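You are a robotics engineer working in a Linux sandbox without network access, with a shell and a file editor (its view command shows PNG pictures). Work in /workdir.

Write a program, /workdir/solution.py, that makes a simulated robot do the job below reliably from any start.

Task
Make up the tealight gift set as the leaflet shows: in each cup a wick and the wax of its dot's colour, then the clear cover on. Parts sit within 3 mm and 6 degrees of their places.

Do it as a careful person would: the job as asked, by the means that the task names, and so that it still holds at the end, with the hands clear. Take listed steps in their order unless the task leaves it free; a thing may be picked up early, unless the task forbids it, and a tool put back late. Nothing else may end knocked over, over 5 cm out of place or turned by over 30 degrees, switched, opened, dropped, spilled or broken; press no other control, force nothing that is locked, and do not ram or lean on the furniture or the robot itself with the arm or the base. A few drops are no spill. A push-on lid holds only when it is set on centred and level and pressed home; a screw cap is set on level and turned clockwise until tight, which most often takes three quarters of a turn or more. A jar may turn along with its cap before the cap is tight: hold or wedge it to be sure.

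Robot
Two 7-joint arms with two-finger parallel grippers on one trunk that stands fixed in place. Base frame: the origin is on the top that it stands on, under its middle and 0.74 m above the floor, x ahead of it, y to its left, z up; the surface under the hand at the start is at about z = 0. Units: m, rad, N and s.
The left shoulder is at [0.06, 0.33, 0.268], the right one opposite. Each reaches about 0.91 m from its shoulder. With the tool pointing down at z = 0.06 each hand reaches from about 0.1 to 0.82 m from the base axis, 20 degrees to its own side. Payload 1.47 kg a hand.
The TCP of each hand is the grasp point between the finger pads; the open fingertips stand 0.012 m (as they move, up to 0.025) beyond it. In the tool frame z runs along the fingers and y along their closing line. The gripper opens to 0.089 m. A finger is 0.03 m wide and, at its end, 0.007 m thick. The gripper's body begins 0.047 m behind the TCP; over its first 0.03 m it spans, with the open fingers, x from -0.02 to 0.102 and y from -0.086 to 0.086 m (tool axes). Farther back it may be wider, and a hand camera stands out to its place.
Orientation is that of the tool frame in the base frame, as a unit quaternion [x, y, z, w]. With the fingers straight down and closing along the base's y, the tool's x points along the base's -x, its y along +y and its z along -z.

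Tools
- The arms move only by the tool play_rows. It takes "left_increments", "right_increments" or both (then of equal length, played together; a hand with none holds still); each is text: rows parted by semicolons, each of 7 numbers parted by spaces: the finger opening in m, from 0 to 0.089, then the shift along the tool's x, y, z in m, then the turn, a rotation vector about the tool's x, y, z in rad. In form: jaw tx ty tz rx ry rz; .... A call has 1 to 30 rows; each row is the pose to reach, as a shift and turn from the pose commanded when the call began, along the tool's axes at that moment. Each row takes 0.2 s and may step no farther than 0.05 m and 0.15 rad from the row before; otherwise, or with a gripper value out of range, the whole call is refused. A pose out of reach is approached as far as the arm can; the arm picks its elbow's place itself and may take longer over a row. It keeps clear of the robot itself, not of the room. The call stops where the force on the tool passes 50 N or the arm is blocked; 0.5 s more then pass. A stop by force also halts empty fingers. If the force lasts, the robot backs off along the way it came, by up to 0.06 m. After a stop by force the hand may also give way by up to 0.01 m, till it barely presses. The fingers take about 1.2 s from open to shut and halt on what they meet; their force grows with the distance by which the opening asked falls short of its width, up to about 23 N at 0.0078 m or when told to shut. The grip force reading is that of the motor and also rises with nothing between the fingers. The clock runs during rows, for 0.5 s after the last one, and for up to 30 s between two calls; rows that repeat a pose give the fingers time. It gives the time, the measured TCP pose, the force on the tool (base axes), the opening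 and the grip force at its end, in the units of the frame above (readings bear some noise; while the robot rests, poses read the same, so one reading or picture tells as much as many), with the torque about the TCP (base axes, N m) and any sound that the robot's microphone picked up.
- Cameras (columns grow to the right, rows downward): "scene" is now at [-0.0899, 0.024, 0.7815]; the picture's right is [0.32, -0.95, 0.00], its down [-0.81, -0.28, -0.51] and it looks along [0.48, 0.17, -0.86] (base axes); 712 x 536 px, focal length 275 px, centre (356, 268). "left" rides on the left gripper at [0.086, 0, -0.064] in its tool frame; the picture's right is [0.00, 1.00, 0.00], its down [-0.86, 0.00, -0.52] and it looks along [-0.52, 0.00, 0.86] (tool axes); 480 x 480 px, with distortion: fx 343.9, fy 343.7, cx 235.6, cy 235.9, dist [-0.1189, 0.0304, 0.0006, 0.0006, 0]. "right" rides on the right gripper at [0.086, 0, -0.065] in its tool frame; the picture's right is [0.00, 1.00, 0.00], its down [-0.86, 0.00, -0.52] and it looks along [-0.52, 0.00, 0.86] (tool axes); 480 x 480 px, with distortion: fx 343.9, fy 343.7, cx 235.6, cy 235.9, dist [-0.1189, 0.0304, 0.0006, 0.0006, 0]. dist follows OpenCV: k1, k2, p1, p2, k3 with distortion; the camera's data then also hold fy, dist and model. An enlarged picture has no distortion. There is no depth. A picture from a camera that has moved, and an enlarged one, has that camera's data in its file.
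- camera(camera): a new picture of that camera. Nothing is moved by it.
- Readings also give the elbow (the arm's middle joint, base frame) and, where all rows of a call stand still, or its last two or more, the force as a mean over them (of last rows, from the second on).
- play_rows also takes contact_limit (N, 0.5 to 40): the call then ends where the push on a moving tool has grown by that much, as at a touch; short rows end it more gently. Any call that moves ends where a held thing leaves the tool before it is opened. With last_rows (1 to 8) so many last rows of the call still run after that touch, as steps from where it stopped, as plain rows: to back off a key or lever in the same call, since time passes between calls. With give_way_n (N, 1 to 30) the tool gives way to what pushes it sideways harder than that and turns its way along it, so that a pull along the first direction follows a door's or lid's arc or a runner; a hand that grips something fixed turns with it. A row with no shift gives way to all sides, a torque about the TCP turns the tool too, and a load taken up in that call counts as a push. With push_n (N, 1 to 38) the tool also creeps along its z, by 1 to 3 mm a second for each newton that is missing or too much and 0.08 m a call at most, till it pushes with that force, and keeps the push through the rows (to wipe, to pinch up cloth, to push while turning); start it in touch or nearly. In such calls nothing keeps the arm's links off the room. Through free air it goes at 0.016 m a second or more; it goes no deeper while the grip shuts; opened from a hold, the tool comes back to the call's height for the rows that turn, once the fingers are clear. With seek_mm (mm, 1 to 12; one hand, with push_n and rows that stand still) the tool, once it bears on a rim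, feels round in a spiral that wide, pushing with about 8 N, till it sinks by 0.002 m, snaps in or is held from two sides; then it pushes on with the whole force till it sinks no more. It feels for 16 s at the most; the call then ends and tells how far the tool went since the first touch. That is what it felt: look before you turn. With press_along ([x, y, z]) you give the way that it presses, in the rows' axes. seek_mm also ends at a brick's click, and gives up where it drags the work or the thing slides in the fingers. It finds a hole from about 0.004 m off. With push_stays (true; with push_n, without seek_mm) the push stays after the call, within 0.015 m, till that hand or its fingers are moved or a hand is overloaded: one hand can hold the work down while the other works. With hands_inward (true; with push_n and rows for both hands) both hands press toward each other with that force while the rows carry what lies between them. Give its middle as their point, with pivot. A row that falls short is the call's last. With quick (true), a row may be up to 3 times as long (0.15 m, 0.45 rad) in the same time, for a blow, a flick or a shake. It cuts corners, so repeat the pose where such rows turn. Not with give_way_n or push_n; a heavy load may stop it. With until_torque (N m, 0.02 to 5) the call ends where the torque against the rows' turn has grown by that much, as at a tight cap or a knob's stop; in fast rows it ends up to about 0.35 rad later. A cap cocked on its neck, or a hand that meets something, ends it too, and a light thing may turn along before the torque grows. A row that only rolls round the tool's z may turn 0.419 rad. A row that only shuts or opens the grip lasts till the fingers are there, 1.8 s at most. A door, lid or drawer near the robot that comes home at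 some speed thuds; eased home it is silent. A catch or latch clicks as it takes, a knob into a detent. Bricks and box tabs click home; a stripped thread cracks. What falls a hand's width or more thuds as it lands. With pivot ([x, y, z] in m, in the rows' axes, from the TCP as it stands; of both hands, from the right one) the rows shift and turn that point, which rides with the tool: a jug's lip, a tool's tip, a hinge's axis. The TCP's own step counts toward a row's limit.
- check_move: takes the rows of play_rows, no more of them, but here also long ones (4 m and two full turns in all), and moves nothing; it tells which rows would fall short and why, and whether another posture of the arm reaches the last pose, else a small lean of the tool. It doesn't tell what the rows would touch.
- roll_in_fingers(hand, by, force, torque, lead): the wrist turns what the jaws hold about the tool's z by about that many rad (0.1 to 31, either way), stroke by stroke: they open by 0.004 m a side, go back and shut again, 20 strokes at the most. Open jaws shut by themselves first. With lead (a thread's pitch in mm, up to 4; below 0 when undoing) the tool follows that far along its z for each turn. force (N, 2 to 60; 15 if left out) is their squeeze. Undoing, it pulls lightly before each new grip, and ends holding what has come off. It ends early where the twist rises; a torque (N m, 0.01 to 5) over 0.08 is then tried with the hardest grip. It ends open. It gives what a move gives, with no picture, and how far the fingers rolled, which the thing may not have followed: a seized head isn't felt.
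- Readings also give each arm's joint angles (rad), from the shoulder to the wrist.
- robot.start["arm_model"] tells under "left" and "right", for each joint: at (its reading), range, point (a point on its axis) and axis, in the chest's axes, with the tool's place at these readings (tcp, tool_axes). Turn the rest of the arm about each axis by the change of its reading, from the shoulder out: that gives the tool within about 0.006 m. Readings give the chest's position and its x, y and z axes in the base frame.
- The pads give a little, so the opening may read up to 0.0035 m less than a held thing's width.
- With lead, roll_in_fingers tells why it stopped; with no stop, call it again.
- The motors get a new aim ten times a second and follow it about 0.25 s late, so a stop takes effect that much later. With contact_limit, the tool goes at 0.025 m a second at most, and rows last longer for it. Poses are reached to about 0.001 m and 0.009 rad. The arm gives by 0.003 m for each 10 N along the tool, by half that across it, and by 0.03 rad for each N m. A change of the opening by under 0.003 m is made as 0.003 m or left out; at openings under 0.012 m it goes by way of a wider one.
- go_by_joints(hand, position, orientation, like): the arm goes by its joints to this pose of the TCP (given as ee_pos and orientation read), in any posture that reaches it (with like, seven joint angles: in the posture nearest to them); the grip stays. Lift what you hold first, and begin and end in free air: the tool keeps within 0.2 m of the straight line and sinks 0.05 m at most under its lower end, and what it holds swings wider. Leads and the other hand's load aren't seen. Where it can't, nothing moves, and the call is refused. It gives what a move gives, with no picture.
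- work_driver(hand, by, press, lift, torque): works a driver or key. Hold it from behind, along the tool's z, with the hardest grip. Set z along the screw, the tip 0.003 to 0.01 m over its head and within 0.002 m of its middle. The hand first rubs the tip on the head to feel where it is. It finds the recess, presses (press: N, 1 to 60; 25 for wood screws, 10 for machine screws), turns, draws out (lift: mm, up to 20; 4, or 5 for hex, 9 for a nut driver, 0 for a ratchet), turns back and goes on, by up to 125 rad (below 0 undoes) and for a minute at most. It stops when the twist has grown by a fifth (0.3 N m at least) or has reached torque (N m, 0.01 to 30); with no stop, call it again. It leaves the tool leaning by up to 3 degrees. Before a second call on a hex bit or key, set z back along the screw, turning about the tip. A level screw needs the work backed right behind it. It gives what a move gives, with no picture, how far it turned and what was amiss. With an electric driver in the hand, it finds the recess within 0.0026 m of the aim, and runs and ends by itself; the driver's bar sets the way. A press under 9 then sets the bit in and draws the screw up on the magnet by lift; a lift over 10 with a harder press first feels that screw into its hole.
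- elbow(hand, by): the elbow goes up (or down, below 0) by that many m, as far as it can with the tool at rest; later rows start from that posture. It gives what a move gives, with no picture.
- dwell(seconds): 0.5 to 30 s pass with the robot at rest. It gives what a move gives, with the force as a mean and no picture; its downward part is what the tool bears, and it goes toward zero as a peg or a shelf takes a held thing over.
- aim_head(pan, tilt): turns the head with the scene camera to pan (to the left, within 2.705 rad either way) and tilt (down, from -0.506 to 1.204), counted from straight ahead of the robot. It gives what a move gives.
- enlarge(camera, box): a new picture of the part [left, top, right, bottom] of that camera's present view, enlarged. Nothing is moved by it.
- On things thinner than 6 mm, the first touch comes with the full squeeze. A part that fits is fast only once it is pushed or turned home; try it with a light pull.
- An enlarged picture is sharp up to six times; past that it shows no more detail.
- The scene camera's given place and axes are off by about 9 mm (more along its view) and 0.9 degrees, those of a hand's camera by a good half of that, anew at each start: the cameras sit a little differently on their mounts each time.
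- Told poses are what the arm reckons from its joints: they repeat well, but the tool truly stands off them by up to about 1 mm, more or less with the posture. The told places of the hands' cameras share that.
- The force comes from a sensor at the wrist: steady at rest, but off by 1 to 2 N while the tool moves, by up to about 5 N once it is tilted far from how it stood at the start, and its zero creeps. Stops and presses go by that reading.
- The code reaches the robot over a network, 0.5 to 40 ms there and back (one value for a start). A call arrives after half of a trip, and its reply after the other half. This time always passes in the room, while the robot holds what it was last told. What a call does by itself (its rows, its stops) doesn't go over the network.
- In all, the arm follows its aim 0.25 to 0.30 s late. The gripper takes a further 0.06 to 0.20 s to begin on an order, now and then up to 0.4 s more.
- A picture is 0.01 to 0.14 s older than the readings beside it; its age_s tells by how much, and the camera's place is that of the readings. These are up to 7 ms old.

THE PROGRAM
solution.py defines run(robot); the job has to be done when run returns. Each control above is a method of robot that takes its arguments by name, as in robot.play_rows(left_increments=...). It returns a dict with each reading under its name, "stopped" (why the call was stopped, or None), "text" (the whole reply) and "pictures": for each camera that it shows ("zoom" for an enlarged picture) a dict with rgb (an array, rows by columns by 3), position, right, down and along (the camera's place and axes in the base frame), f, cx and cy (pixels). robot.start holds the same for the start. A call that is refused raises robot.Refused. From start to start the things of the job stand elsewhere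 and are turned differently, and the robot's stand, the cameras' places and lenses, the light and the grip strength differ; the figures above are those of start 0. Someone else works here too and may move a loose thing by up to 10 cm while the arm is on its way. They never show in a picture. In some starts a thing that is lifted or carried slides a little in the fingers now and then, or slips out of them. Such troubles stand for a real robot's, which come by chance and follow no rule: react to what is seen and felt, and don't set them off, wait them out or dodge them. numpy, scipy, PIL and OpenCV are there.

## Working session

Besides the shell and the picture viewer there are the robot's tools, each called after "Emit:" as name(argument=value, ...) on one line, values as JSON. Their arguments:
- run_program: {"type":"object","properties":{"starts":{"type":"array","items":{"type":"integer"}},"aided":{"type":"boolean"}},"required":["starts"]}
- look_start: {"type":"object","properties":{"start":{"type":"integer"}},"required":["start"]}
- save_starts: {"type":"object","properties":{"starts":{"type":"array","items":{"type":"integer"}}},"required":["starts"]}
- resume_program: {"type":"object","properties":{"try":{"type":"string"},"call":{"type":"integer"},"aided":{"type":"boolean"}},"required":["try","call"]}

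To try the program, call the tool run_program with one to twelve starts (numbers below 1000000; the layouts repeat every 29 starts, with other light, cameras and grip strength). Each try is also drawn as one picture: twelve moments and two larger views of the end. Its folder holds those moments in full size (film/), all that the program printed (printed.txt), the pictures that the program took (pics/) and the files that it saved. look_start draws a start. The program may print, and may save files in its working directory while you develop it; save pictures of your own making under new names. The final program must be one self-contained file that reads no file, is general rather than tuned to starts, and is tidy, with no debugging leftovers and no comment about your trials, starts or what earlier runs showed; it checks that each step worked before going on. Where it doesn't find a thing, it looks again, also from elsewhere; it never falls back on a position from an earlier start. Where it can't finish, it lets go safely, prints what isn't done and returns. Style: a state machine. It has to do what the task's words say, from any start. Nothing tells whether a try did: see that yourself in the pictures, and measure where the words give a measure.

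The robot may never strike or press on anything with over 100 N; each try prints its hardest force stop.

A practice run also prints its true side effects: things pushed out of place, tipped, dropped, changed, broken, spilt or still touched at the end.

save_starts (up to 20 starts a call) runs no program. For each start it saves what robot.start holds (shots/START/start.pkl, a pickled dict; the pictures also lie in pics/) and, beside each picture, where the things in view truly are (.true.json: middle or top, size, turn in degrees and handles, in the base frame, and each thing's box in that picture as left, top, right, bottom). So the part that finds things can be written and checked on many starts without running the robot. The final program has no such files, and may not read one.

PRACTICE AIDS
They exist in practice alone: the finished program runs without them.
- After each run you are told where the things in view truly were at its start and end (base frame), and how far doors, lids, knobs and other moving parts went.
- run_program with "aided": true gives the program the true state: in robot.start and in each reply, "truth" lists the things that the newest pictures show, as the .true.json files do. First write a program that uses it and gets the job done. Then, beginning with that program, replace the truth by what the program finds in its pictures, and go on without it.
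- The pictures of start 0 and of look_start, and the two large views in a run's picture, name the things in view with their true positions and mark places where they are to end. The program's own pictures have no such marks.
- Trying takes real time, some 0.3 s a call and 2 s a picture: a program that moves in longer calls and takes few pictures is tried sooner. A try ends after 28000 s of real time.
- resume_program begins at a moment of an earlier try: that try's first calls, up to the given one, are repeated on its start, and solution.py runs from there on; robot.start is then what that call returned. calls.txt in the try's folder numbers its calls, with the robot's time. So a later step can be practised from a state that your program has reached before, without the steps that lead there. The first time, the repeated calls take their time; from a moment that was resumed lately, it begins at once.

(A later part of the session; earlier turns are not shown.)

View /workdir/dev/m.png

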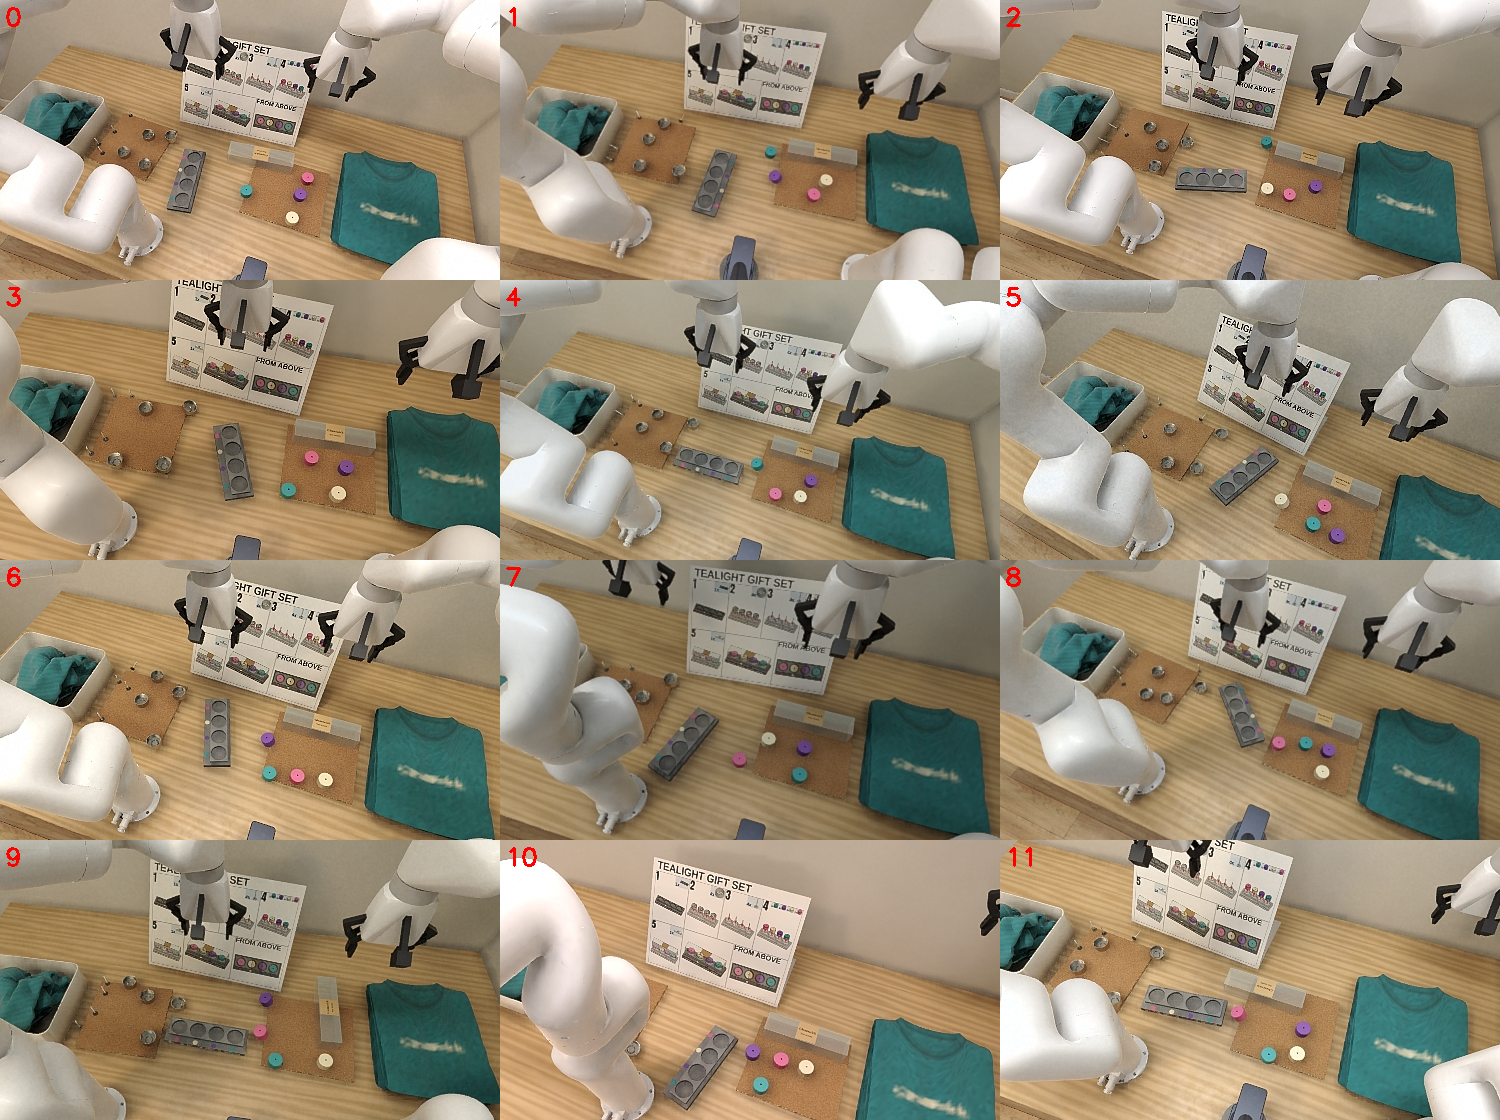

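```bash
cd /workdir; cat > dev/base.py <<'E'
import numpy as np, cv2, pickle, time
from scipy.spatial.transform import Rotation as Rot
np.set_printoptions(precision=4, suppress=True, linewidth=200)
def down(yaw):
    return (Rot.from_euler('z',yaw)*Rot.from_quat([0,1,0,0])).as_matrix()
class Arm:
    def __init__(s,robot,h):
        s.r=robot; s.h=h; s.upd(robot.start); s.jaw=robot.start[h+'_grip_width']
    def upd(s,o):
        s.o=o; s.p=np.array(o[s.h+'_ee_pos'],float); s.R=Rot.from_quat(o[s.h+'_orientation']).as_matrix()
    def rows(s,p,R,jaw,step=0.04,ang=0.13,hold=0):
        d=s.R.T@(np.array(p)-s.p); rv=Rot.from_matrix(s.R.T@R).as_rotvec()
        n=int(max(1,np.ceil(np.linalg.norm(d)/step),np.ceil(np.linalg.norm(rv)/ang)))
        n=min(n,30-hold)
        L=[[jaw,*(d*(i+1)/n),*(rv*(i+1)/n)] for i in range(n)]
        L+= [L[-1]]*hold
        return ';'.join(' '.join('%.5f'%v for v in r) for r in L)
    def move(s,p,R=None,jaw=None,step=0.04,hold=0,**k):
        if R is None: R=s.R
        if jaw is not None: s.jaw=jaw
        o=s.r.play_rows(**{s.h+'_increments':s.rows(p,R,s.jaw,step,hold=hold)},**k); s.upd(o)
        print(s.h,'move',np.array(p),'->',s.p,'angerr %.3f'%np.linalg.norm(Rot.from_matrix(s.R.T@R).as_rotvec()),o['stopped'],'F',o[s.h+'_wrist_force'],'w',o[s.h+'_grip_width'],o[s.h+'_grip_force'],'t',o['clock'])
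        return o
def save(name,o,cam=None):
    pics=o['pictures']
    for c,p in pics.items():
        if cam and c!=cam: continue
        cv2.imwrite(f'{name}_{c}.png',p['rgb'][...,::-1])
    pickle.dump(o,open(name+'.pkl','wb'))
E
cat dev/base.py > solution.py; cat >> solution.py <<'E'
def run(robot):
    L=Arm(robot,'left'); R=Arm(robot,'right')
    T=robot.start['truth']; print(T)
    o=L.move([0.30,0.5,0.25],down(0)); print(o['text']); print(o.keys(), o['pictures'].keys())
    o=R.move([0.3,-0.2,0.25],down(0))
    o=robot.camera(camera='scene'); save('s0',o); print(o['text'])
    o=robot.enlarge(camera='scene',box=[305,130,465,250]); save('leaf',o); print(o['text']); print({k:v for k,v in o['pictures']['zoom'].items() if k!='rgb'}, o['pictures']['zoom']['rgb'].shape)
    o=L.move([0.36,0.5,0.15],down(0)); save('cups',robot.camera(camera='left'))
    o=L.move([0.39,0.56,0.10],down(0)); save('wick',robot.camera(camera='left'))
    o=robot.enlarge(camera='left',box=[160,160,320,320]); save('wickz',o); print(o['text']); print({k:v for k,v in o['pictures']['zoom'].items() if k!='rgb'}, o['pictures']['zoom']['rgb'].shape)
    o=L.move([0.27,0.42,0.08],down(0)); save('cup',robot.camera(camera='left'))
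    save('cupz',robot.enlarge(camera='left',box=[160,160,320,320]))
    o=L.move([0.29,0.274,0.14],down(0)); save('holder',robot.camera(camera='left'))
    save('holderz',robot.enlarge(camera='left',box=[80,0,400,320]))
    o=L.move([0.266,0.274,0.10],down(-1.4)); save('holder2',robot.camera(camera='left'))
    save('holder2z',robot.enlarge(camera='left',box=[0,100,240,340]))
    o=L.move([0.3,0.45,0.25],down(0))
    o=R.move([0.4,0.07,0.13],down(0)); save('cover',robot.camera(camera='right'))
    o=R.move([0.32,-0.075,0.09],down(0)); save('wax',robot.camera(camera='right'))
    save('waxz',robot.enlarge(camera='right',box=[160,160,320,320]))
    o=R.move([0.38,0.19,0.22],Rot.from_euler('y',-0.6).as_matrix()@down(0)); save('leafh',robot.camera(camera='right'))
    save('leafhz',robot.enlarge(camera='right',box=[0,60,240,300]))
    save('leafhz2',robot.enlarge(camera='right',box=[240,60,480,300]))
E
```

```text
(no output)
```

Emit:
run_program(starts=[0], aided=true)

```text
start 0: the program ran to its end; ended at 24 s after 28 calls; force stops 0; side effects: none; picture: runs/003_start0/film.png
truly, at the start (base frame, m): tealight holder middle [0.266, 0.274, 0.012], turned -171.0 degrees; deep metal cup middle [0.265, 0.42, 0.019], turned -14.0 degrees; pressed wax blank middle [0.384, -0.086, 0.021], turned -100.0 degrees; deep metal cup middle [0.284, 0.508, 0.019], turned 86.0 degrees; pressed wax blank middle [0.238, -0.067, 0.021], turned 110.0 degrees; deep metal cup middle [0.398, 0.39, 0.019], turned -88.0 degrees; waxed wick middle [0.443, 0.575, 0.028], turned -38.0 degrees; pressed wax blank middle [0.32, -0.075, 0.021], turned 90.0 degrees; deep metal cup middle [0.376, 0.465, 0.019], turned -48.0 degrees; pressed wax blank middle [0.279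, 0.083, 0.021], turned -61.0 degrees; clear cover middle [0.407, 0.074, 0.032], turned 96.0 degrees; gift set leaflet middle [0.59, 0.192, 0.133], turned -87.0 degrees; wax board middle [0.325, -0.035, 0.005], turned -90.0 degrees; folded teal t-shirt middle [0.379, -0.329, 0.029], turned -89.0 degrees; folded teal t-shirt middle [0.396, -0.324, 0.009], turned -91.0 degrees; cup board middle [0.334, 0.502, 0.005], turned -94.0 degrees
truly, at the end (base frame, m): tealight holder middle [0.266, 0.274, 0.012], turned -171.0 degrees; deep metal cup middle [0.265, 0.42, 0.019], turned -14.0 degrees; pressed wax blank middle [0.384, -0.086, 0.021], turned -100.0 degrees; deep metal cup middle [0.284, 0.508, 0.019], turned 86.0 degrees; pressed wax blank middle [0.238, -0.067, 0.021], turned 110.0 degrees; deep metal cup middle [0.398, 0.39, 0.019], turned -88.0 degrees; pressed wax blank middle [0.32, -0.075, 0.021], turned 90.0 degrees; deep metal cup middle [0.376, 0.465, 0.019], turned -48.0 degrees; pressed wax blank middle [0.279, 0.083, 0.021], turned -61.0 degrees; clear cover middle [0.407, 0.074, 0.032], turned 96.0 degrees; gift set leaflet middle [0.59, 0.192, 0.133], turned -87.0 degrees; cup board middle [0.334, 0.502, 0.005], turned -94.0 degrees; wax board middle [0.325, -0.035, 0.005], turned -90.0 degrees; teal t-shirt middle [0.323, 0.784, 0.05], its own corners (two of the hem, then the upper outer ends) [[0.422, 0.741, 0.006], [0.39, 0.76, 0.005], [0.42, 0.824, 0.035], [0.42, 0.809, 0.008]], the middle of its top edge [0.264, 0.806, 0.082], 12% lying open; washing basket middle [0.32, 0.79, 0.043], turned -90.0 degrees
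_force: 0.0
right_joint angles: [0.087, 0.195, 0.499, 1.716, -0.098, 1.255, -2.532]
right_elbow: [0.1599, -0.296, 0.5459]
left joints allow a turn about the tool's z of: [0.698, -6.283]
chest position: [-0.0001, -0.0001, 0.268]
chest axes: [[1.0, 0.0, 0.0], [0.0, 1.0, 0.0], [0.0, 0.0, 1.0]]
head pan, tilt: [0.33, 1.033]
dict_keys(['stopped', 'text', 'clock', 'left_ee_pos', 'left_orientation', 'left_wrist_force', 'left_torque', 'left_grip_width', 'left_grip_force', 'left_joint angles', 'left_elbow', 'right_ee_pos', 'right_orientation', 'right_wrist_force', 'right_torque', 'right_grip_width', 'right_grip_force', 'right_joint angles', 'right_elbow', "left joints allow a turn about the tool's z of", 'chest position', 'chest axes', 'head pan, tilt', 'truth', 'pictures']) dict_keys([])
right move [ 0.3  -0.2   0.25] -> [ 0.2994 -0.1998  0.2493] angerr 0.003 None F [0.3, 0.2, -0.2] w 0.089 0.1 t 5.1
taken
4.45 times; it has an f, cx and cy of its own
{'position': array([-0.09  ,  0.024 ,  0.7815]), 'right': array([ 0.3241, -0.946 ,  0.    ]), 'down': array([-0.8129, -0.2785, -0.5116]), 'along': array([ 0.4839,  0.1658, -0.8593]), 'f': 1224.6, 'cx': 226.9, 'cy': 615.1, 'age_s': 0.024} (536, 712, 3)
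left move [0.36 0.5  0.15] -> [0.3592 0.5009 0.1504] angerr 0.003 None F [0.0, 0.0, 0.0] w 0.089 0.1 t 7.1
left move [0.39 0.56 0.1 ] -> [0.3908 0.5602 0.0995] angerr 0.006 None F [0.4, 0.2, 0.3] w 0.089 0.1 t 8.3
2.96 times; it has an f, cx and cy of its own
{'position': array([0.306 , 0.5612, 0.1639]), 'right': array([-0.0006,  1.    ,  0.0029]), 'down': array([ 0.8592, -0.0009,  0.5116]), 'along': array([ 0.5116,  0.0028, -0.8592]), 'f': 1017.4, 'cx': 226.7, 'cy': 227.7, 'age_s': 0.037} (480, 480, 3)
left move [0.27 0.42 0.08] -> [0.2691 0.4195 0.0803] angerr 0.007 None F [-0.3, 0.2, 0.2] w 0.089 0.0 t 9.9
left move [0.29  0.274 0.14 ] -> [0.2898 0.2742 0.1402] angerr 0.007 None F [0.1, 0.1, 0.1] w 0.089 0.2 t 11.3
left move [0.266 0.274 0.1  ] -> [0.2688 0.2718 0.1051] angerr 0.156 None F [0.2, 0.0, 0.0] w 0.089 0.1 t 14.1
left move [0.3  0.45 0.25] -> [0.2993 0.4497 0.2508] angerr 0.003 None F [-0.2, 0.0, -0.1] w 0.089 0.1 t 16.7
right move [0.4  0.07 0.13] -> [0.4014 0.0691 0.1299] angerr 0.002 None F [-0.1, -0.1, -0.2] w 0.089 0.0 t 19.6
right move [ 0.32  -0.075  0.09 ] -> [ 0.3194 -0.0741  0.0906] angerr 0.008 None F [0.3, 0.3, -0.2] w 0.089 0.0 t 22.0
right move [0.38 0.19 0.22] -> [0.3792 0.1902 0.2203] angerr 0.006 None F [0.3, 0.6, -0.6] w 0.089 0.1 t 24.3
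```

```bash
cd /workdir; ls runs/003_start0 runs/003_start0/*/; cat runs/003_start0/calls.txt | cut -c1-200; head -c 6000 runs/003_start0/printed.txt | tail -c 2500
```

```text
runs/003_start0:
calls.txt
cover.pkl
cover_right.png
cup.pkl
cup_left.png
cups.pkl
cups_left.png
cupz.pkl
cupz_zoom.png
film
film.png
holder.pkl
holder2.pkl
holder2_left.png
holder2z.pkl
holder2z_zoom.png
holder_left.png
holderz.pkl
holderz_zoom.png
leaf.pkl
leaf_zoom.png
leafh.pkl
leafh_right.png
leafhz.pkl
leafhz2.pkl
leafhz2_zoom.png
leafhz_zoom.png
pics
printed.txt
s0.pkl
s0_scene.png
solution.py
wax.pkl
wax_right.png
waxz.pkl
waxz_zoom.png
wick.pkl
wick_left.png
wickz.pkl
wickz_zoom.png

runs/003_start0/film/:
00_0s.png
01_5s.png
02_5s.png
03_5s.png
04_5s.png
05_11s.png
06_11s.png
07_17s.png
08_17s.png
09_22s.png
10_22s.png
11_24s.png

runs/003_start0/pics/:
000_left.json
000_left.png
000_right.json
000_right.png
000_scene.json
000_scene.png
004_scene.json
004_scene.png
005_zoom.json
005_zoom.png
007_left.json
007_left.png
009_left.json
009_left.png
010_zoom.json
010_zoom.png
012_left.json
012_left.png
013_zoom.json
013_zoom.png
016_left.json
016_left.png
017_zoom.json
017_zoom.png
019_left.json
019_left.png
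020_zoom.json
020_zoom.png
024_right.json
024_right.png
027_right.json
027_right.png
028_zoom.json
028_zoom.png
030_right.json
030_right.png
031_zoom.json
031_zoom.png
032_zoom.json
032_zoom.png
1 3.0 s play_rows
2 5.1 s play_rows
3 5.1 s camera
4 5.1 s enlarge
5 7.1 s play_rows
6 7.1 s camera
7 8.3 s play_rows
8 8.3 s camera
9 8.3 s enlarge
10 9.9 s play_rows
11 9.9 s camera
12 9.9 s enlarge
13 11.3 s play_rows
14 11.3 s camera
15 11.3 s enlarge
16 14.1 s play_rows
17 14.1 s camera
18 14.1 s enlarge
19 16.7 s play_rows
20 19.6 s play_rows
21 19.6 s camera
22 22.0 s play_rows
23 22.0 s camera
24 22.0 s enlarge
25 24.3 s play_rows
26 24.3 s camera
27 24.3 s enlarge
28 24.4 s enlarge
_force: 0.0
right_joint angles: [0.087, 0.195, 0.499, 1.716, -0.098, 1.255, -2.532]
right_elbow: [0.1599, -0.296, 0.5459]
left joints allow a turn about the tool's z of: [0.698, -6.283]
chest position: [-0.0001, -0.0001, 0.268]
chest axes: [[1.0, 0.0, 0.0], [0.0, 1.0, 0.0], [0.0, 0.0, 1.0]]
head pan, tilt: [0.33, 1.033]
dict_keys(['stopped', 'text', 'clock', 'left_ee_pos', 'left_orientation', 'left_wrist_force', 'left_torque', 'left_grip_width', 'left_grip_force', 'left_joint angles', 'left_elbow', 'right_ee_pos', 'right_orientation', 'right_wrist_force', 'right_torque', 'right_grip_width', 'right_grip_force', 'right_joint angles', 'right_elbow', "left joints allow a turn about the tool's z of", 'chest position', 'chest axes', 'head pan, tilt', 'truth', 'pictures']) dict_keys([])
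right move [ 0.3  -0.2   0.25] -> [ 0.2994 -0.1998  0.2493] angerr 0.003 None F [0.3, 0.2, -0.2] w 0.089 0.1 t 5.1
taken
4.45 times; it has an f, cx and cy of its own
{'position': array([-0.09  ,  0.024 ,  0.7815]), 'right': array([ 0.3241, -0.946 ,  0.    ]), 'down': array([-0.8129, -0.2785, -0.5116]), 'along': array([ 0.4839,  0.1658, -0.8593]), 'f': 1224.6, 'cx': 226.9, 'cy': 615.1, 'age_s': 0.024} (536, 712, 3)
left move [0.36 0.5  0.15] -> [0.3592 0.5009 0.1504] angerr 0.003 None F [0.0, 0.0, 0.0] w 0.089 0.1 t 7.1
left move [0.39 0.56 0.1 ] -> [0.3908 0.5602 0.0995] angerr 0.006 None F [0.4, 0.2, 0.3] w 0.089 0.1 t 8.3
2.96 times; it has an f, cx and cy of its own
{'position': array([0.306 , 0.5612, 0.1639]), 'right': array([-0.0006,  1.    ,  0.0029]), 'down': array([ 0.8592, -0.0009,  0.5116]), 'along': array([ 0.5116,  0.0028, -0.8592]), 'f': 1017.4, 'cx': 226.7, 'cy': 227.7, 'age_s': 0.037} (480, 480, 3)
left move [0.27 0.42 0.08] -> [0.2691 0.4195 0.0803] angerr 0.007 None F [-0.3, 0.2, 0.2] w 0.089 0.0 t 9.9
left move [0.29  0.274 0.14 ] -> [0.2898 0.2742 0.1402] angerr 0.007 None F [0.1, 0.1, 0.1] w 0.089 0.2 t 11.3
left move [0.266 0.274 0.1  ] -> [0.2688 0.2718 0.1051] angerr 0.156 None F [0.2, 0.0, 0.0] w 0.089 0.1 t 14.1
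left move [0.3  0.45 0.25] -> [0.2993 0.4497 0.2508] angerr 0.003 None F [-0.2, 0.0, -0.1] w 0.089 0.1 t 16.7
right move [0.4  0.07 0.13] -> [0.4014 0.0691 0.1299] angerr 0.002 None F [-0.1, -0.1, -0.2] w 0.089 0.0 t 19.6
right move [ 0.32  -0.075  0.09 ] -> [ 0.3194 -0.0741  0.0906] angerr 0.008 None F [0.3, 0.3, -0.2] w 0.089 0.0 t 22.0
right move [0.38 0.19 0.22] -> [0.3792 0.1902 0.2203] angerr 0.006 None F [0.3, 0.6, -0.6] w 0.089 0.1 t 24.3
```

```bash
cd /workdir; cat > dev/mont.py <<'E'
import sys,cv2,numpy as np
out=sys.argv[1]; n=int(sys.argv[2]); fs=sys.argv[3:]
ims=[]
for f in fs:
    rot=f.endswith(':r'); f=f[:-2] if rot else f
    im=cv2.imread(f)
    if rot: im=cv2.rotate(im,cv2.ROTATE_180)
    ims.append(im)
H=max(i.shape[0] for i in ims); W=max(i.shape[1] for i in ims)
ims=[cv2.copyMakeBorder(i,0,H-i.shape[0],0,W-i.shape[1],0) for i in ims]
while len(ims)%n: ims.append(np.zeros_like(ims[0]))
cv2.imwrite(out,np.vstack([np.hstack(ims[i:i+n]) for i in range(0,len(ims),n)]))
E
cd runs/003_start0; python3 ../../dev/mont.py ../../dev/m.png 3 cups_left.png wick_left.png wickz_zoom.png cup_left.png cupz_zoom.png holder_left.png; python3 ../../dev/mont.py ../../dev/m2.png 3 holderz_zoom.png holder2_left.png holder2z_zoom.png cover_right.png wax_right.png waxz_zoom.png;  python3 ../../dev/mont.py ../../dev/m3.png 3  leafh_right.png:r leafhz2_zoom.png:r leafhz_zoom.png:r
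```

```text
(no output)
```

View /workdir/runs/003_start0/leaf_zoom.png

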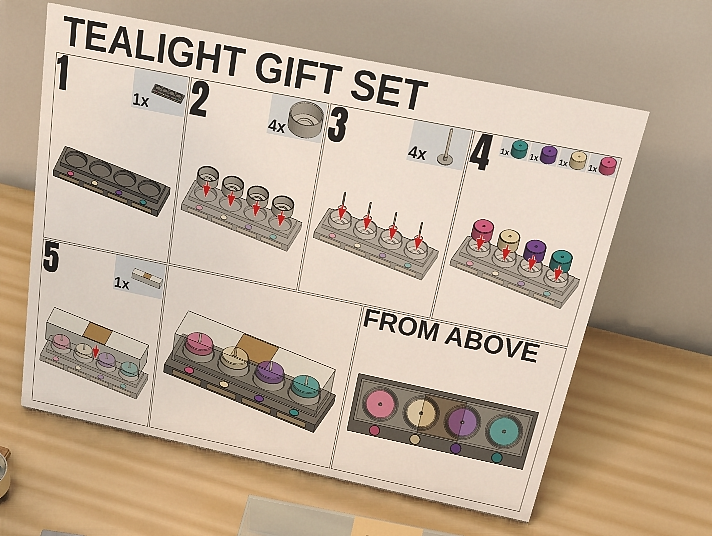

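View /workdir/dev/m.png

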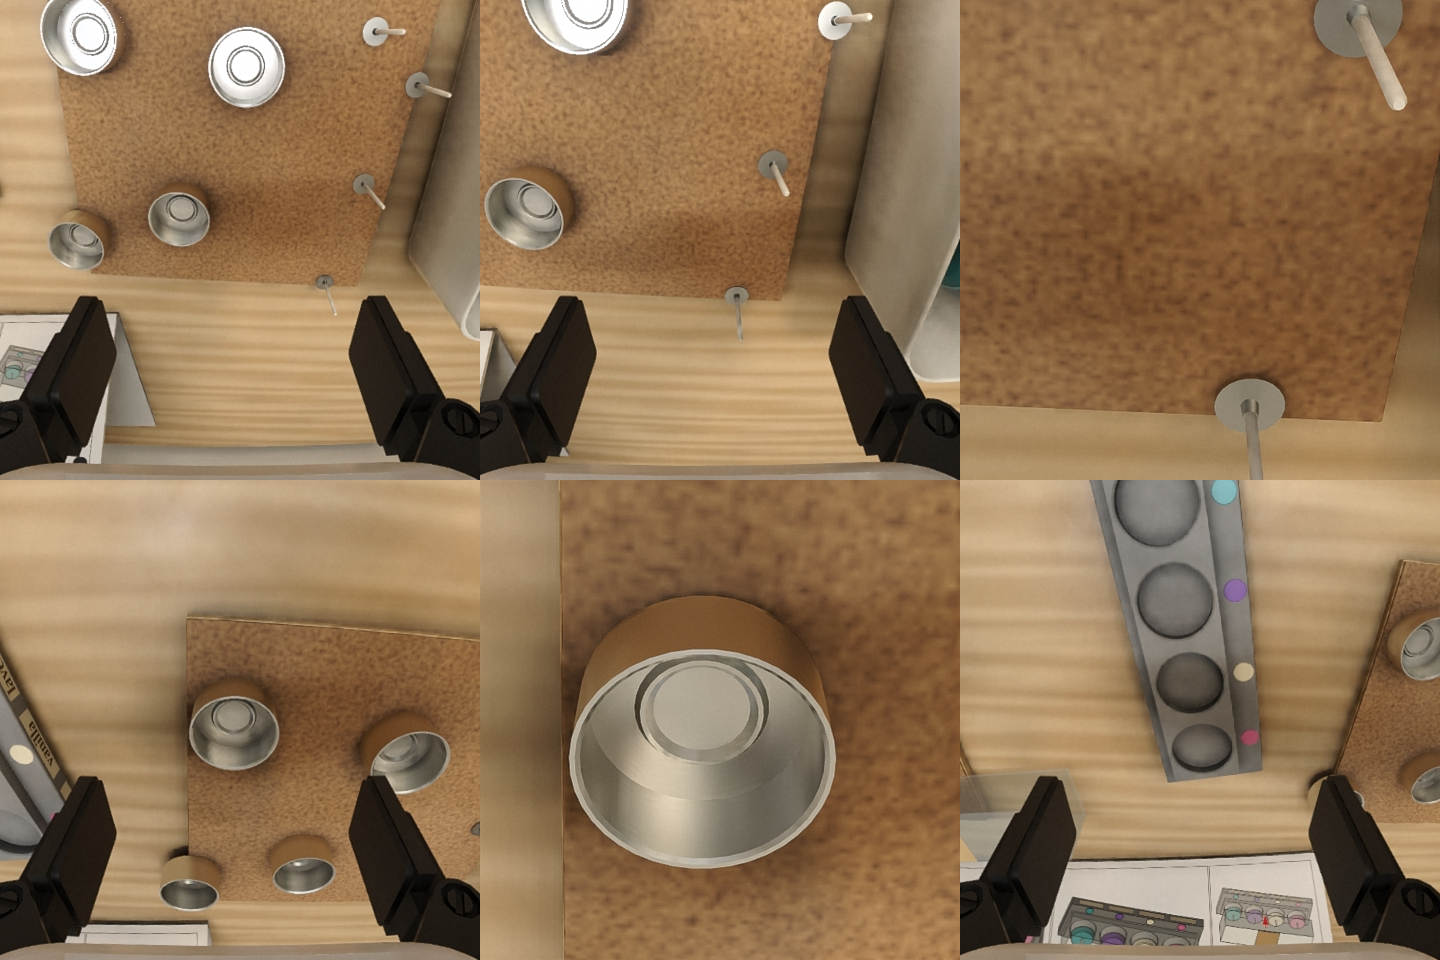

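View /workdir/dev/m2.png

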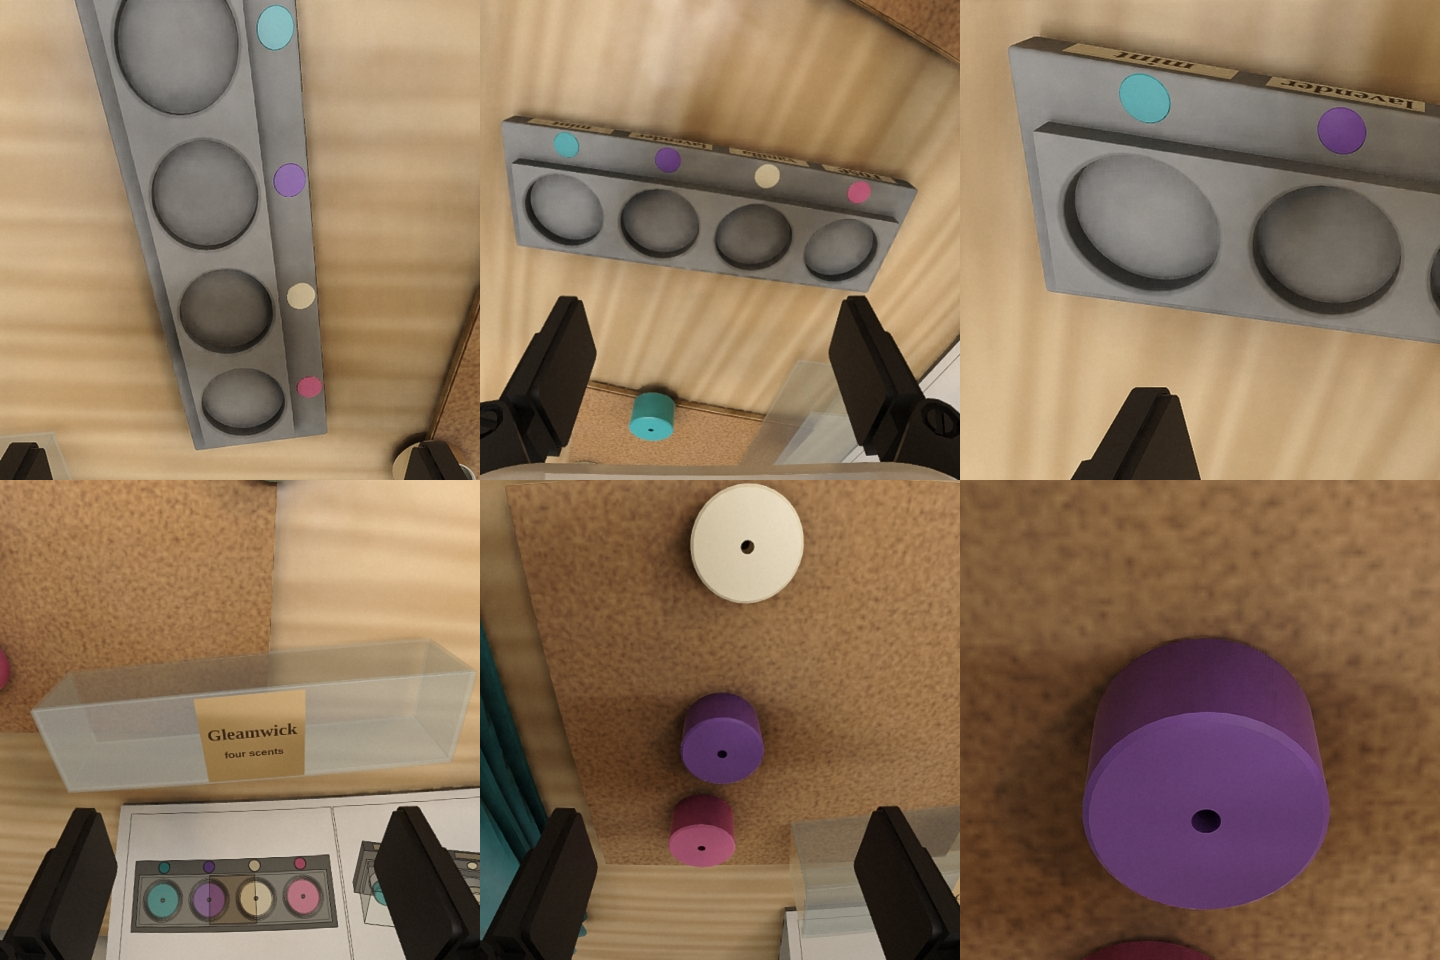

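View /workdir/dev/m3.png

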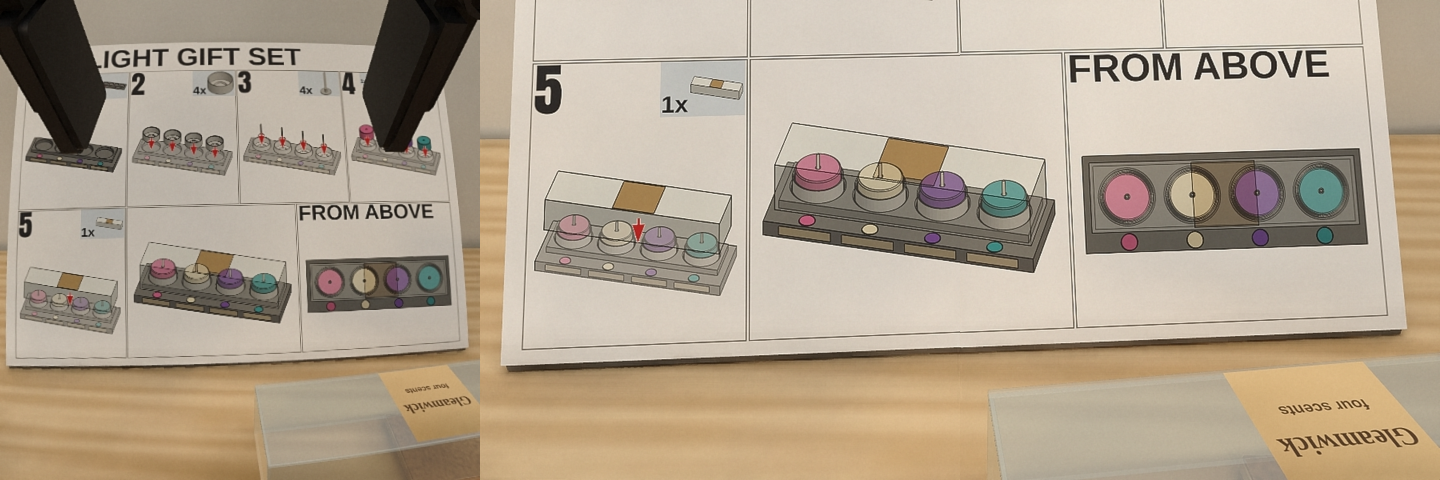

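```bash
cd /workdir; cat > dev/base.py <<'E'
import numpy as np, cv2, pickle, time
from scipy.spatial.transform import Rotation as Rot
np.set_printoptions(precision=4, suppress=True, linewidth=200)
def down(yaw,tilt=0):
    return (Rot.from_euler('z',yaw)*Rot.from_euler('y',tilt)*Rot.from_quat([0,1,0,0])).as_matrix()
class Arm:
    def __init__(s,robot,h):
        s.r=robot; s.h=h; s.upd(robot.start); s.jaw=robot.start[h+'_grip_width']; s.cp=s.p.copy(); s.cR=s.R.copy()
    def upd(s,o):
        s.o=o; s.p=np.array(o[s.h+'_ee_pos'],float); s.R=Rot.from_quat(o[s.h+'_orientation']).as_matrix()
    def rows(s,p,R,jaw,step=0.04,ang=0.13,hold=0):
        d=s.cR.T@(np.array(p)-s.cp); rv=Rot.from_matrix(s.cR.T@R).as_rotvec()
        n=int(max(1,np.ceil(np.linalg.norm(d)/step),np.ceil(np.linalg.norm(rv)/ang)))
        n=min(n,30-hold)
        L=[[jaw,*(d*(i+1)/n),*(rv*(i+1)/n)] for i in range(n)]
        L+= [L[-1]]*hold
        return ';'.join(' '.join('%.6f'%v for v in r) for r in L)
    def move(s,p=None,R=None,jaw=None,step=0.04,hold=0,**k):
        if R is None: R=s.cR
        if p is None: p=s.cp
        if jaw is not None: s.jaw=jaw
        o=s.r.play_rows(**{s.h+'_increments':s.rows(p,R,s.jaw,step,hold=hold)},**k); s.upd(o)
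        print(s.h,np.array(p),'err mm',((s.p-p)*1000).round(1),'ang',(Rot.from_matrix(s.R@R.T).as_rotvec()*1000).round(1),o['stopped'],'F',o[s.h+'_wrist_force'],'w',o[s.h+'_grip_width'],o[s.h+'_grip_force'],'t',o['clock'],'j',o[s.h+'_joint angles'])
        if o['stopped'] or np.linalg.norm(s.p-p)>0.004: s.cp=s.p.copy(); s.cR=s.R.copy(); print(o['text'].split('clock')[0])
        else: s.cp=np.array(p,float); s.cR=R
        return o
    def joints(s,p,R,like=None):
        k={} if like is None else dict(like=list(like))
        o=s.r.go_by_joints(hand=s.h,position=list(map(float,p)),orientation=list(map(float,Rot.from_matrix(R).as_quat())),**k); s.upd(o)
        s.cp=np.array(p,float); s.cR=R
        print(s.h,'J',np.array(p),'err mm',((s.p-p)*1000).round(1),'ang',(Rot.from_matrix(s.R@R.T).as_rotvec()*1000).round(1),o['stopped'],'t',o['clock'],'j',o[s.h+'_joint angles'])
    def shot(s,name,box=None,cam=None):
        cam=cam or s.h
        o=s.r.camera(camera=cam) if box is None else s.r.enlarge(camera=cam,box=box)
        p=o['pictures'][cam if box is None else 'zoom']
        cv2.imwrite(name+'.png',p['rgb'][...,::-1])
        pickle.dump(dict(pic=p,o=s.o,keys=list(o.keys()),truth=o.get('truth'),hand=s.h),open(name+'.pkl','wb'))
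        return o
def aim(target,R,dist):
    c=np.array([0.086,0,-0.064]); a=np.array([-0.52,0,0.86]); a/=np.linalg.norm(a)
    return np.array(target)-R@(c+a*dist)
E
cat dev/base.py > solution.py; cat >> solution.py <<'E'
def run(robot):
    L=Arm(robot,'left'); R=Arm(robot,'right')
    R.move([0.3,-0.25,0.25],down(0))
    H=np.array([0.266,0.274,0.02])
    i=0
    for yaw,tilt,dist in [(0,0.3,0.26),(0.8,0.3,0.26),(1.57,0.3,0.24),(1.57,0,0.24),(1.57,0.55,0.24),(2.4,0.3,0.26),(3.14,0.3,0.26),(3.14,0,0.26),(1.57,0.3,0.32),(0,0,0.26)]:
        Rr=down(yaw,tilt); L.move(aim(H,Rr,dist),Rr); o=L.shot(f'cal{i}'); i+=1
        L.shot(f'calz{i}',[120,120,360,360])
    print(o.keys(), o['text'])
    p=np.array([0.3,0.18,0.06]); L.move([0.3,0.18,0.12],down(0)); L.move(p)
    L.move(hold=3); L.move(hold=3)
    for d in [(0.3,0,0),(0.6,0,0),(0.9,0,0),(0.6,0,0),(0.3,0,0),(0,0,0),(0,0.3,0),(0,0.6,0),(0,0.9,0),(0,0.3,0),(0,0,0),(0,0,-1),(0,0,-2),(0,0,-10),(0,0,-20)]:
        L.move(p+np.array(d)/1000)
    L.move([0.2,0.16,0.05])
    for jaw in [0.089,0.06,0.045,0.036,0.02,0.01,0.0]:
        L.move([0.2,0.16,0.035],jaw=jaw); L.move(hold=4)
        L.move([0.2,0.16,0.0],contact_limit=2,step=0.003); print('TOUCH',jaw,L.p); L.move(hold=2)
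    L.move([0.2,0.16,0.035]); L.shot('closed'); L.shot('closedz',[156,260,316,420])
E
```

```text
(no output)
```

Emit:
run_program(starts=[0], aided=true)

```text
start 0: the program ran to its end; ended at 79 s after 82 calls; force stops 0; side effects: none; picture: runs/004_start0/film.png
truly, at the start (base frame, m): tealight holder middle [0.266, 0.274, 0.012], turned -171.0 degrees; deep metal cup middle [0.265, 0.42, 0.019], turned -14.0 degrees; pressed wax blank middle [0.384, -0.086, 0.021], turned -100.0 degrees; deep metal cup middle [0.284, 0.508, 0.019], turned 86.0 degrees; pressed wax blank middle [0.238, -0.067, 0.021], turned 110.0 degrees; deep metal cup middle [0.398, 0.39, 0.019], turned -88.0 degrees; waxed wick middle [0.443, 0.575, 0.028], turned -38.0 degrees; pressed wax blank middle [0.32, -0.075, 0.021], turned 90.0 degrees; deep metal cup middle [0.376, 0.465, 0.019], turned -48.0 degrees; pressed wax blank middle [0.279, 0.083, 0.021], turned -61.0 degrees; clear cover middle [0.407, 0.074, 0.032], turned 96.0 degrees; gift set leaflet middle [0.59, 0.192, 0.133], turned -87.0 degrees; wax board middle [0.325, -0.035, 0.005], turned -90.0 degrees; folded teal t-shirt middle [0.379, -0.329, 0.029], turned -89.0 degrees; folded teal t-shirt middle [0.396, -0.324, 0.009], turned -91.0 degrees; cup board middle [0.334, 0.502, 0.005], turned -94.0 degrees
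truly, at the end (base frame, m): tealight holder middle [0.266, 0.274, 0.012], turned -171.0 degrees; deep metal cup middle [0.265, 0.42, 0.019], turned -14.0 degrees; pressed wax blank middle [0.384, -0.086, 0.021], turned -100.0 degrees; pressed wax blank middle [0.238, -0.067, 0.021], turned 110.0 degrees; pressed wax blank middle [0.32, -0.075, 0.021], turned 90.0 degrees; pressed wax blank middle [0.279, 0.083, 0.021], turned -61.0 degrees; clear cover middle [0.407, 0.074, 0.032], turned 96.0 degrees; wax board middle [0.325, -0.035, 0.005], turned -90.0 degrees; folded teal t-shirt middle [0.379, -0.329, 0.029], turned -89.0 degrees; folded teal t-shirt middle [0.396, -0.324, 0.009], turned -91.0 degrees; cup board middle [0.334, 0.502, 0.005], turned -94.0 degrees; gift set leaflet middle [0.59, 0.192, 0.133], turned -87.0 degrees
m [0.  0.4 0. ] ang [0. 0. 0.] None F [0.0, -0.1, 0.0] w 0.0195 0.0 t 64.9 j [0.962, -0.436, -0.127, 3.124, -0.122, 0.452, -2.187]
left [0.2  0.16 0.  ] err mm [ 0.1  0.1 26.5] ang [0. 0. 0.] stopped in row 5 (left hand): the force on the tool changed by as much as was asked; the commanded pose now lies on the row's line, as far along as the tool got F [-0.3, -0.3, 1.0] w 0.0195 0.1 t 66.4 j [0.963, -0.379, -0.129, 3.126, -0.124, 0.393, -2.185]

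TOUCH 0.02 [0.2001 0.1601 0.0265]
left [0.2001 0.1601 0.0265] err mm [ 0.  -0.1  0. ] ang [0. 0. 0.] None F [-0.4, 0.0, 0.5] w 0.0195 0.0 t 67.5 j [0.963, -0.379, -0.129, 3.126, -0.124, 0.393, -2.185]
left [0.2   0.16  0.035] err mm [-0.2  0.2 -0.6] ang [0. 0. 0.] None F [-0.3, 0.0, 0.1] w 0.0093 0.0 t 68.8 j [0.963, -0.433, -0.129, 3.124, -0.122, 0.449, -2.185]
left [0.2   0.16  0.035] err mm [-0.2  0.3 -0.7] ang [0. 0. 0.] None F [-0.2, 0.0, 0.2] w 0.0093 0.0 t 70.3 j [0.963, -0.433, -0.129, 3.124, -0.122, 0.449, -2.185]
left [0.2  0.16 0.  ] err mm [ 0.1 -0.4 26.2] ang [-0. -2.  0.] stopped in row 5 (left hand): the force on the tool changed by as much as was asked; the commanded pose now lies on the row's line, as far along as the tool got F [-0.1, 0.0, 0.8] w 0.0093 0.0 t 71.8 j [0.965, -0.375, -0.131, 3.122, -0.124, 0.391, -2.183]

TOUCH 0.01 [0.2001 0.1596 0.0262]
left [0.2001 0.1596 0.0262] err mm [-0.1  0.1  0. ] ang [0. 0. 0.] None F [-0.1, 0.1, 0.5] w 0.0093 0.0 t 73.0 j [0.965, -0.375, -0.131, 3.124, -0.124, 0.391, -2.183]
left [0.2   0.16  0.035] err mm [-0.2  0.3 -0.5] ang [0. 0. 0.] None F [-0.3, 0.0, 0.0] w 0.0 16.8 t 74.2 j [0.963, -0.435, -0.129, 3.124, -0.124, 0.45, -2.183]
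left [0.2   0.16  0.035] err mm [-0.2  0.3 -0.6] ang [0. 0. 0.] None F [-0.3, 0.1, 0.0] w 0.0 17.3 t 75.8 j [0.963, -0.435, -0.129, 3.124, -0.124, 0.45, -2.183]
left [0.2  0.16 0.  ] err mm [-0.1  0.3 25.5] ang [0. 0. 0.] stopped in row 5 (left hand): the force on the tool changed by as much as was asked; the commanded pose now lies on the row's line, as far along as the tool got F [-0.2, -0.3, 0.5] w 0.0 17.5 t 77.3 j [0.965, -0.374, -0.133, 3.126, -0.126, 0.387, -2.182]

TOUCH 0.0 [0.1999 0.1603 0.0255]
left [0.1999 0.1603 0.0255] err mm [-0.1  0.1  0. ] ang [0. 0. 0.] None F [-0.4, -0.2, 0.5] w 0.0 17.2 t 78.5 j [0.965, -0.374, -0.133, 3.126, -0.126, 0.387, -2.182]
left [0.2   0.16  0.035] err mm [-0.8  0.7 -0.3] ang [0. 0. 0.] None F [-0.4, 0.2, 0.1] w 0.0 16.9 t 79.2 j [0.963, -0.44, -0.131, 3.128, -0.126, 0.452, -2.183]
```

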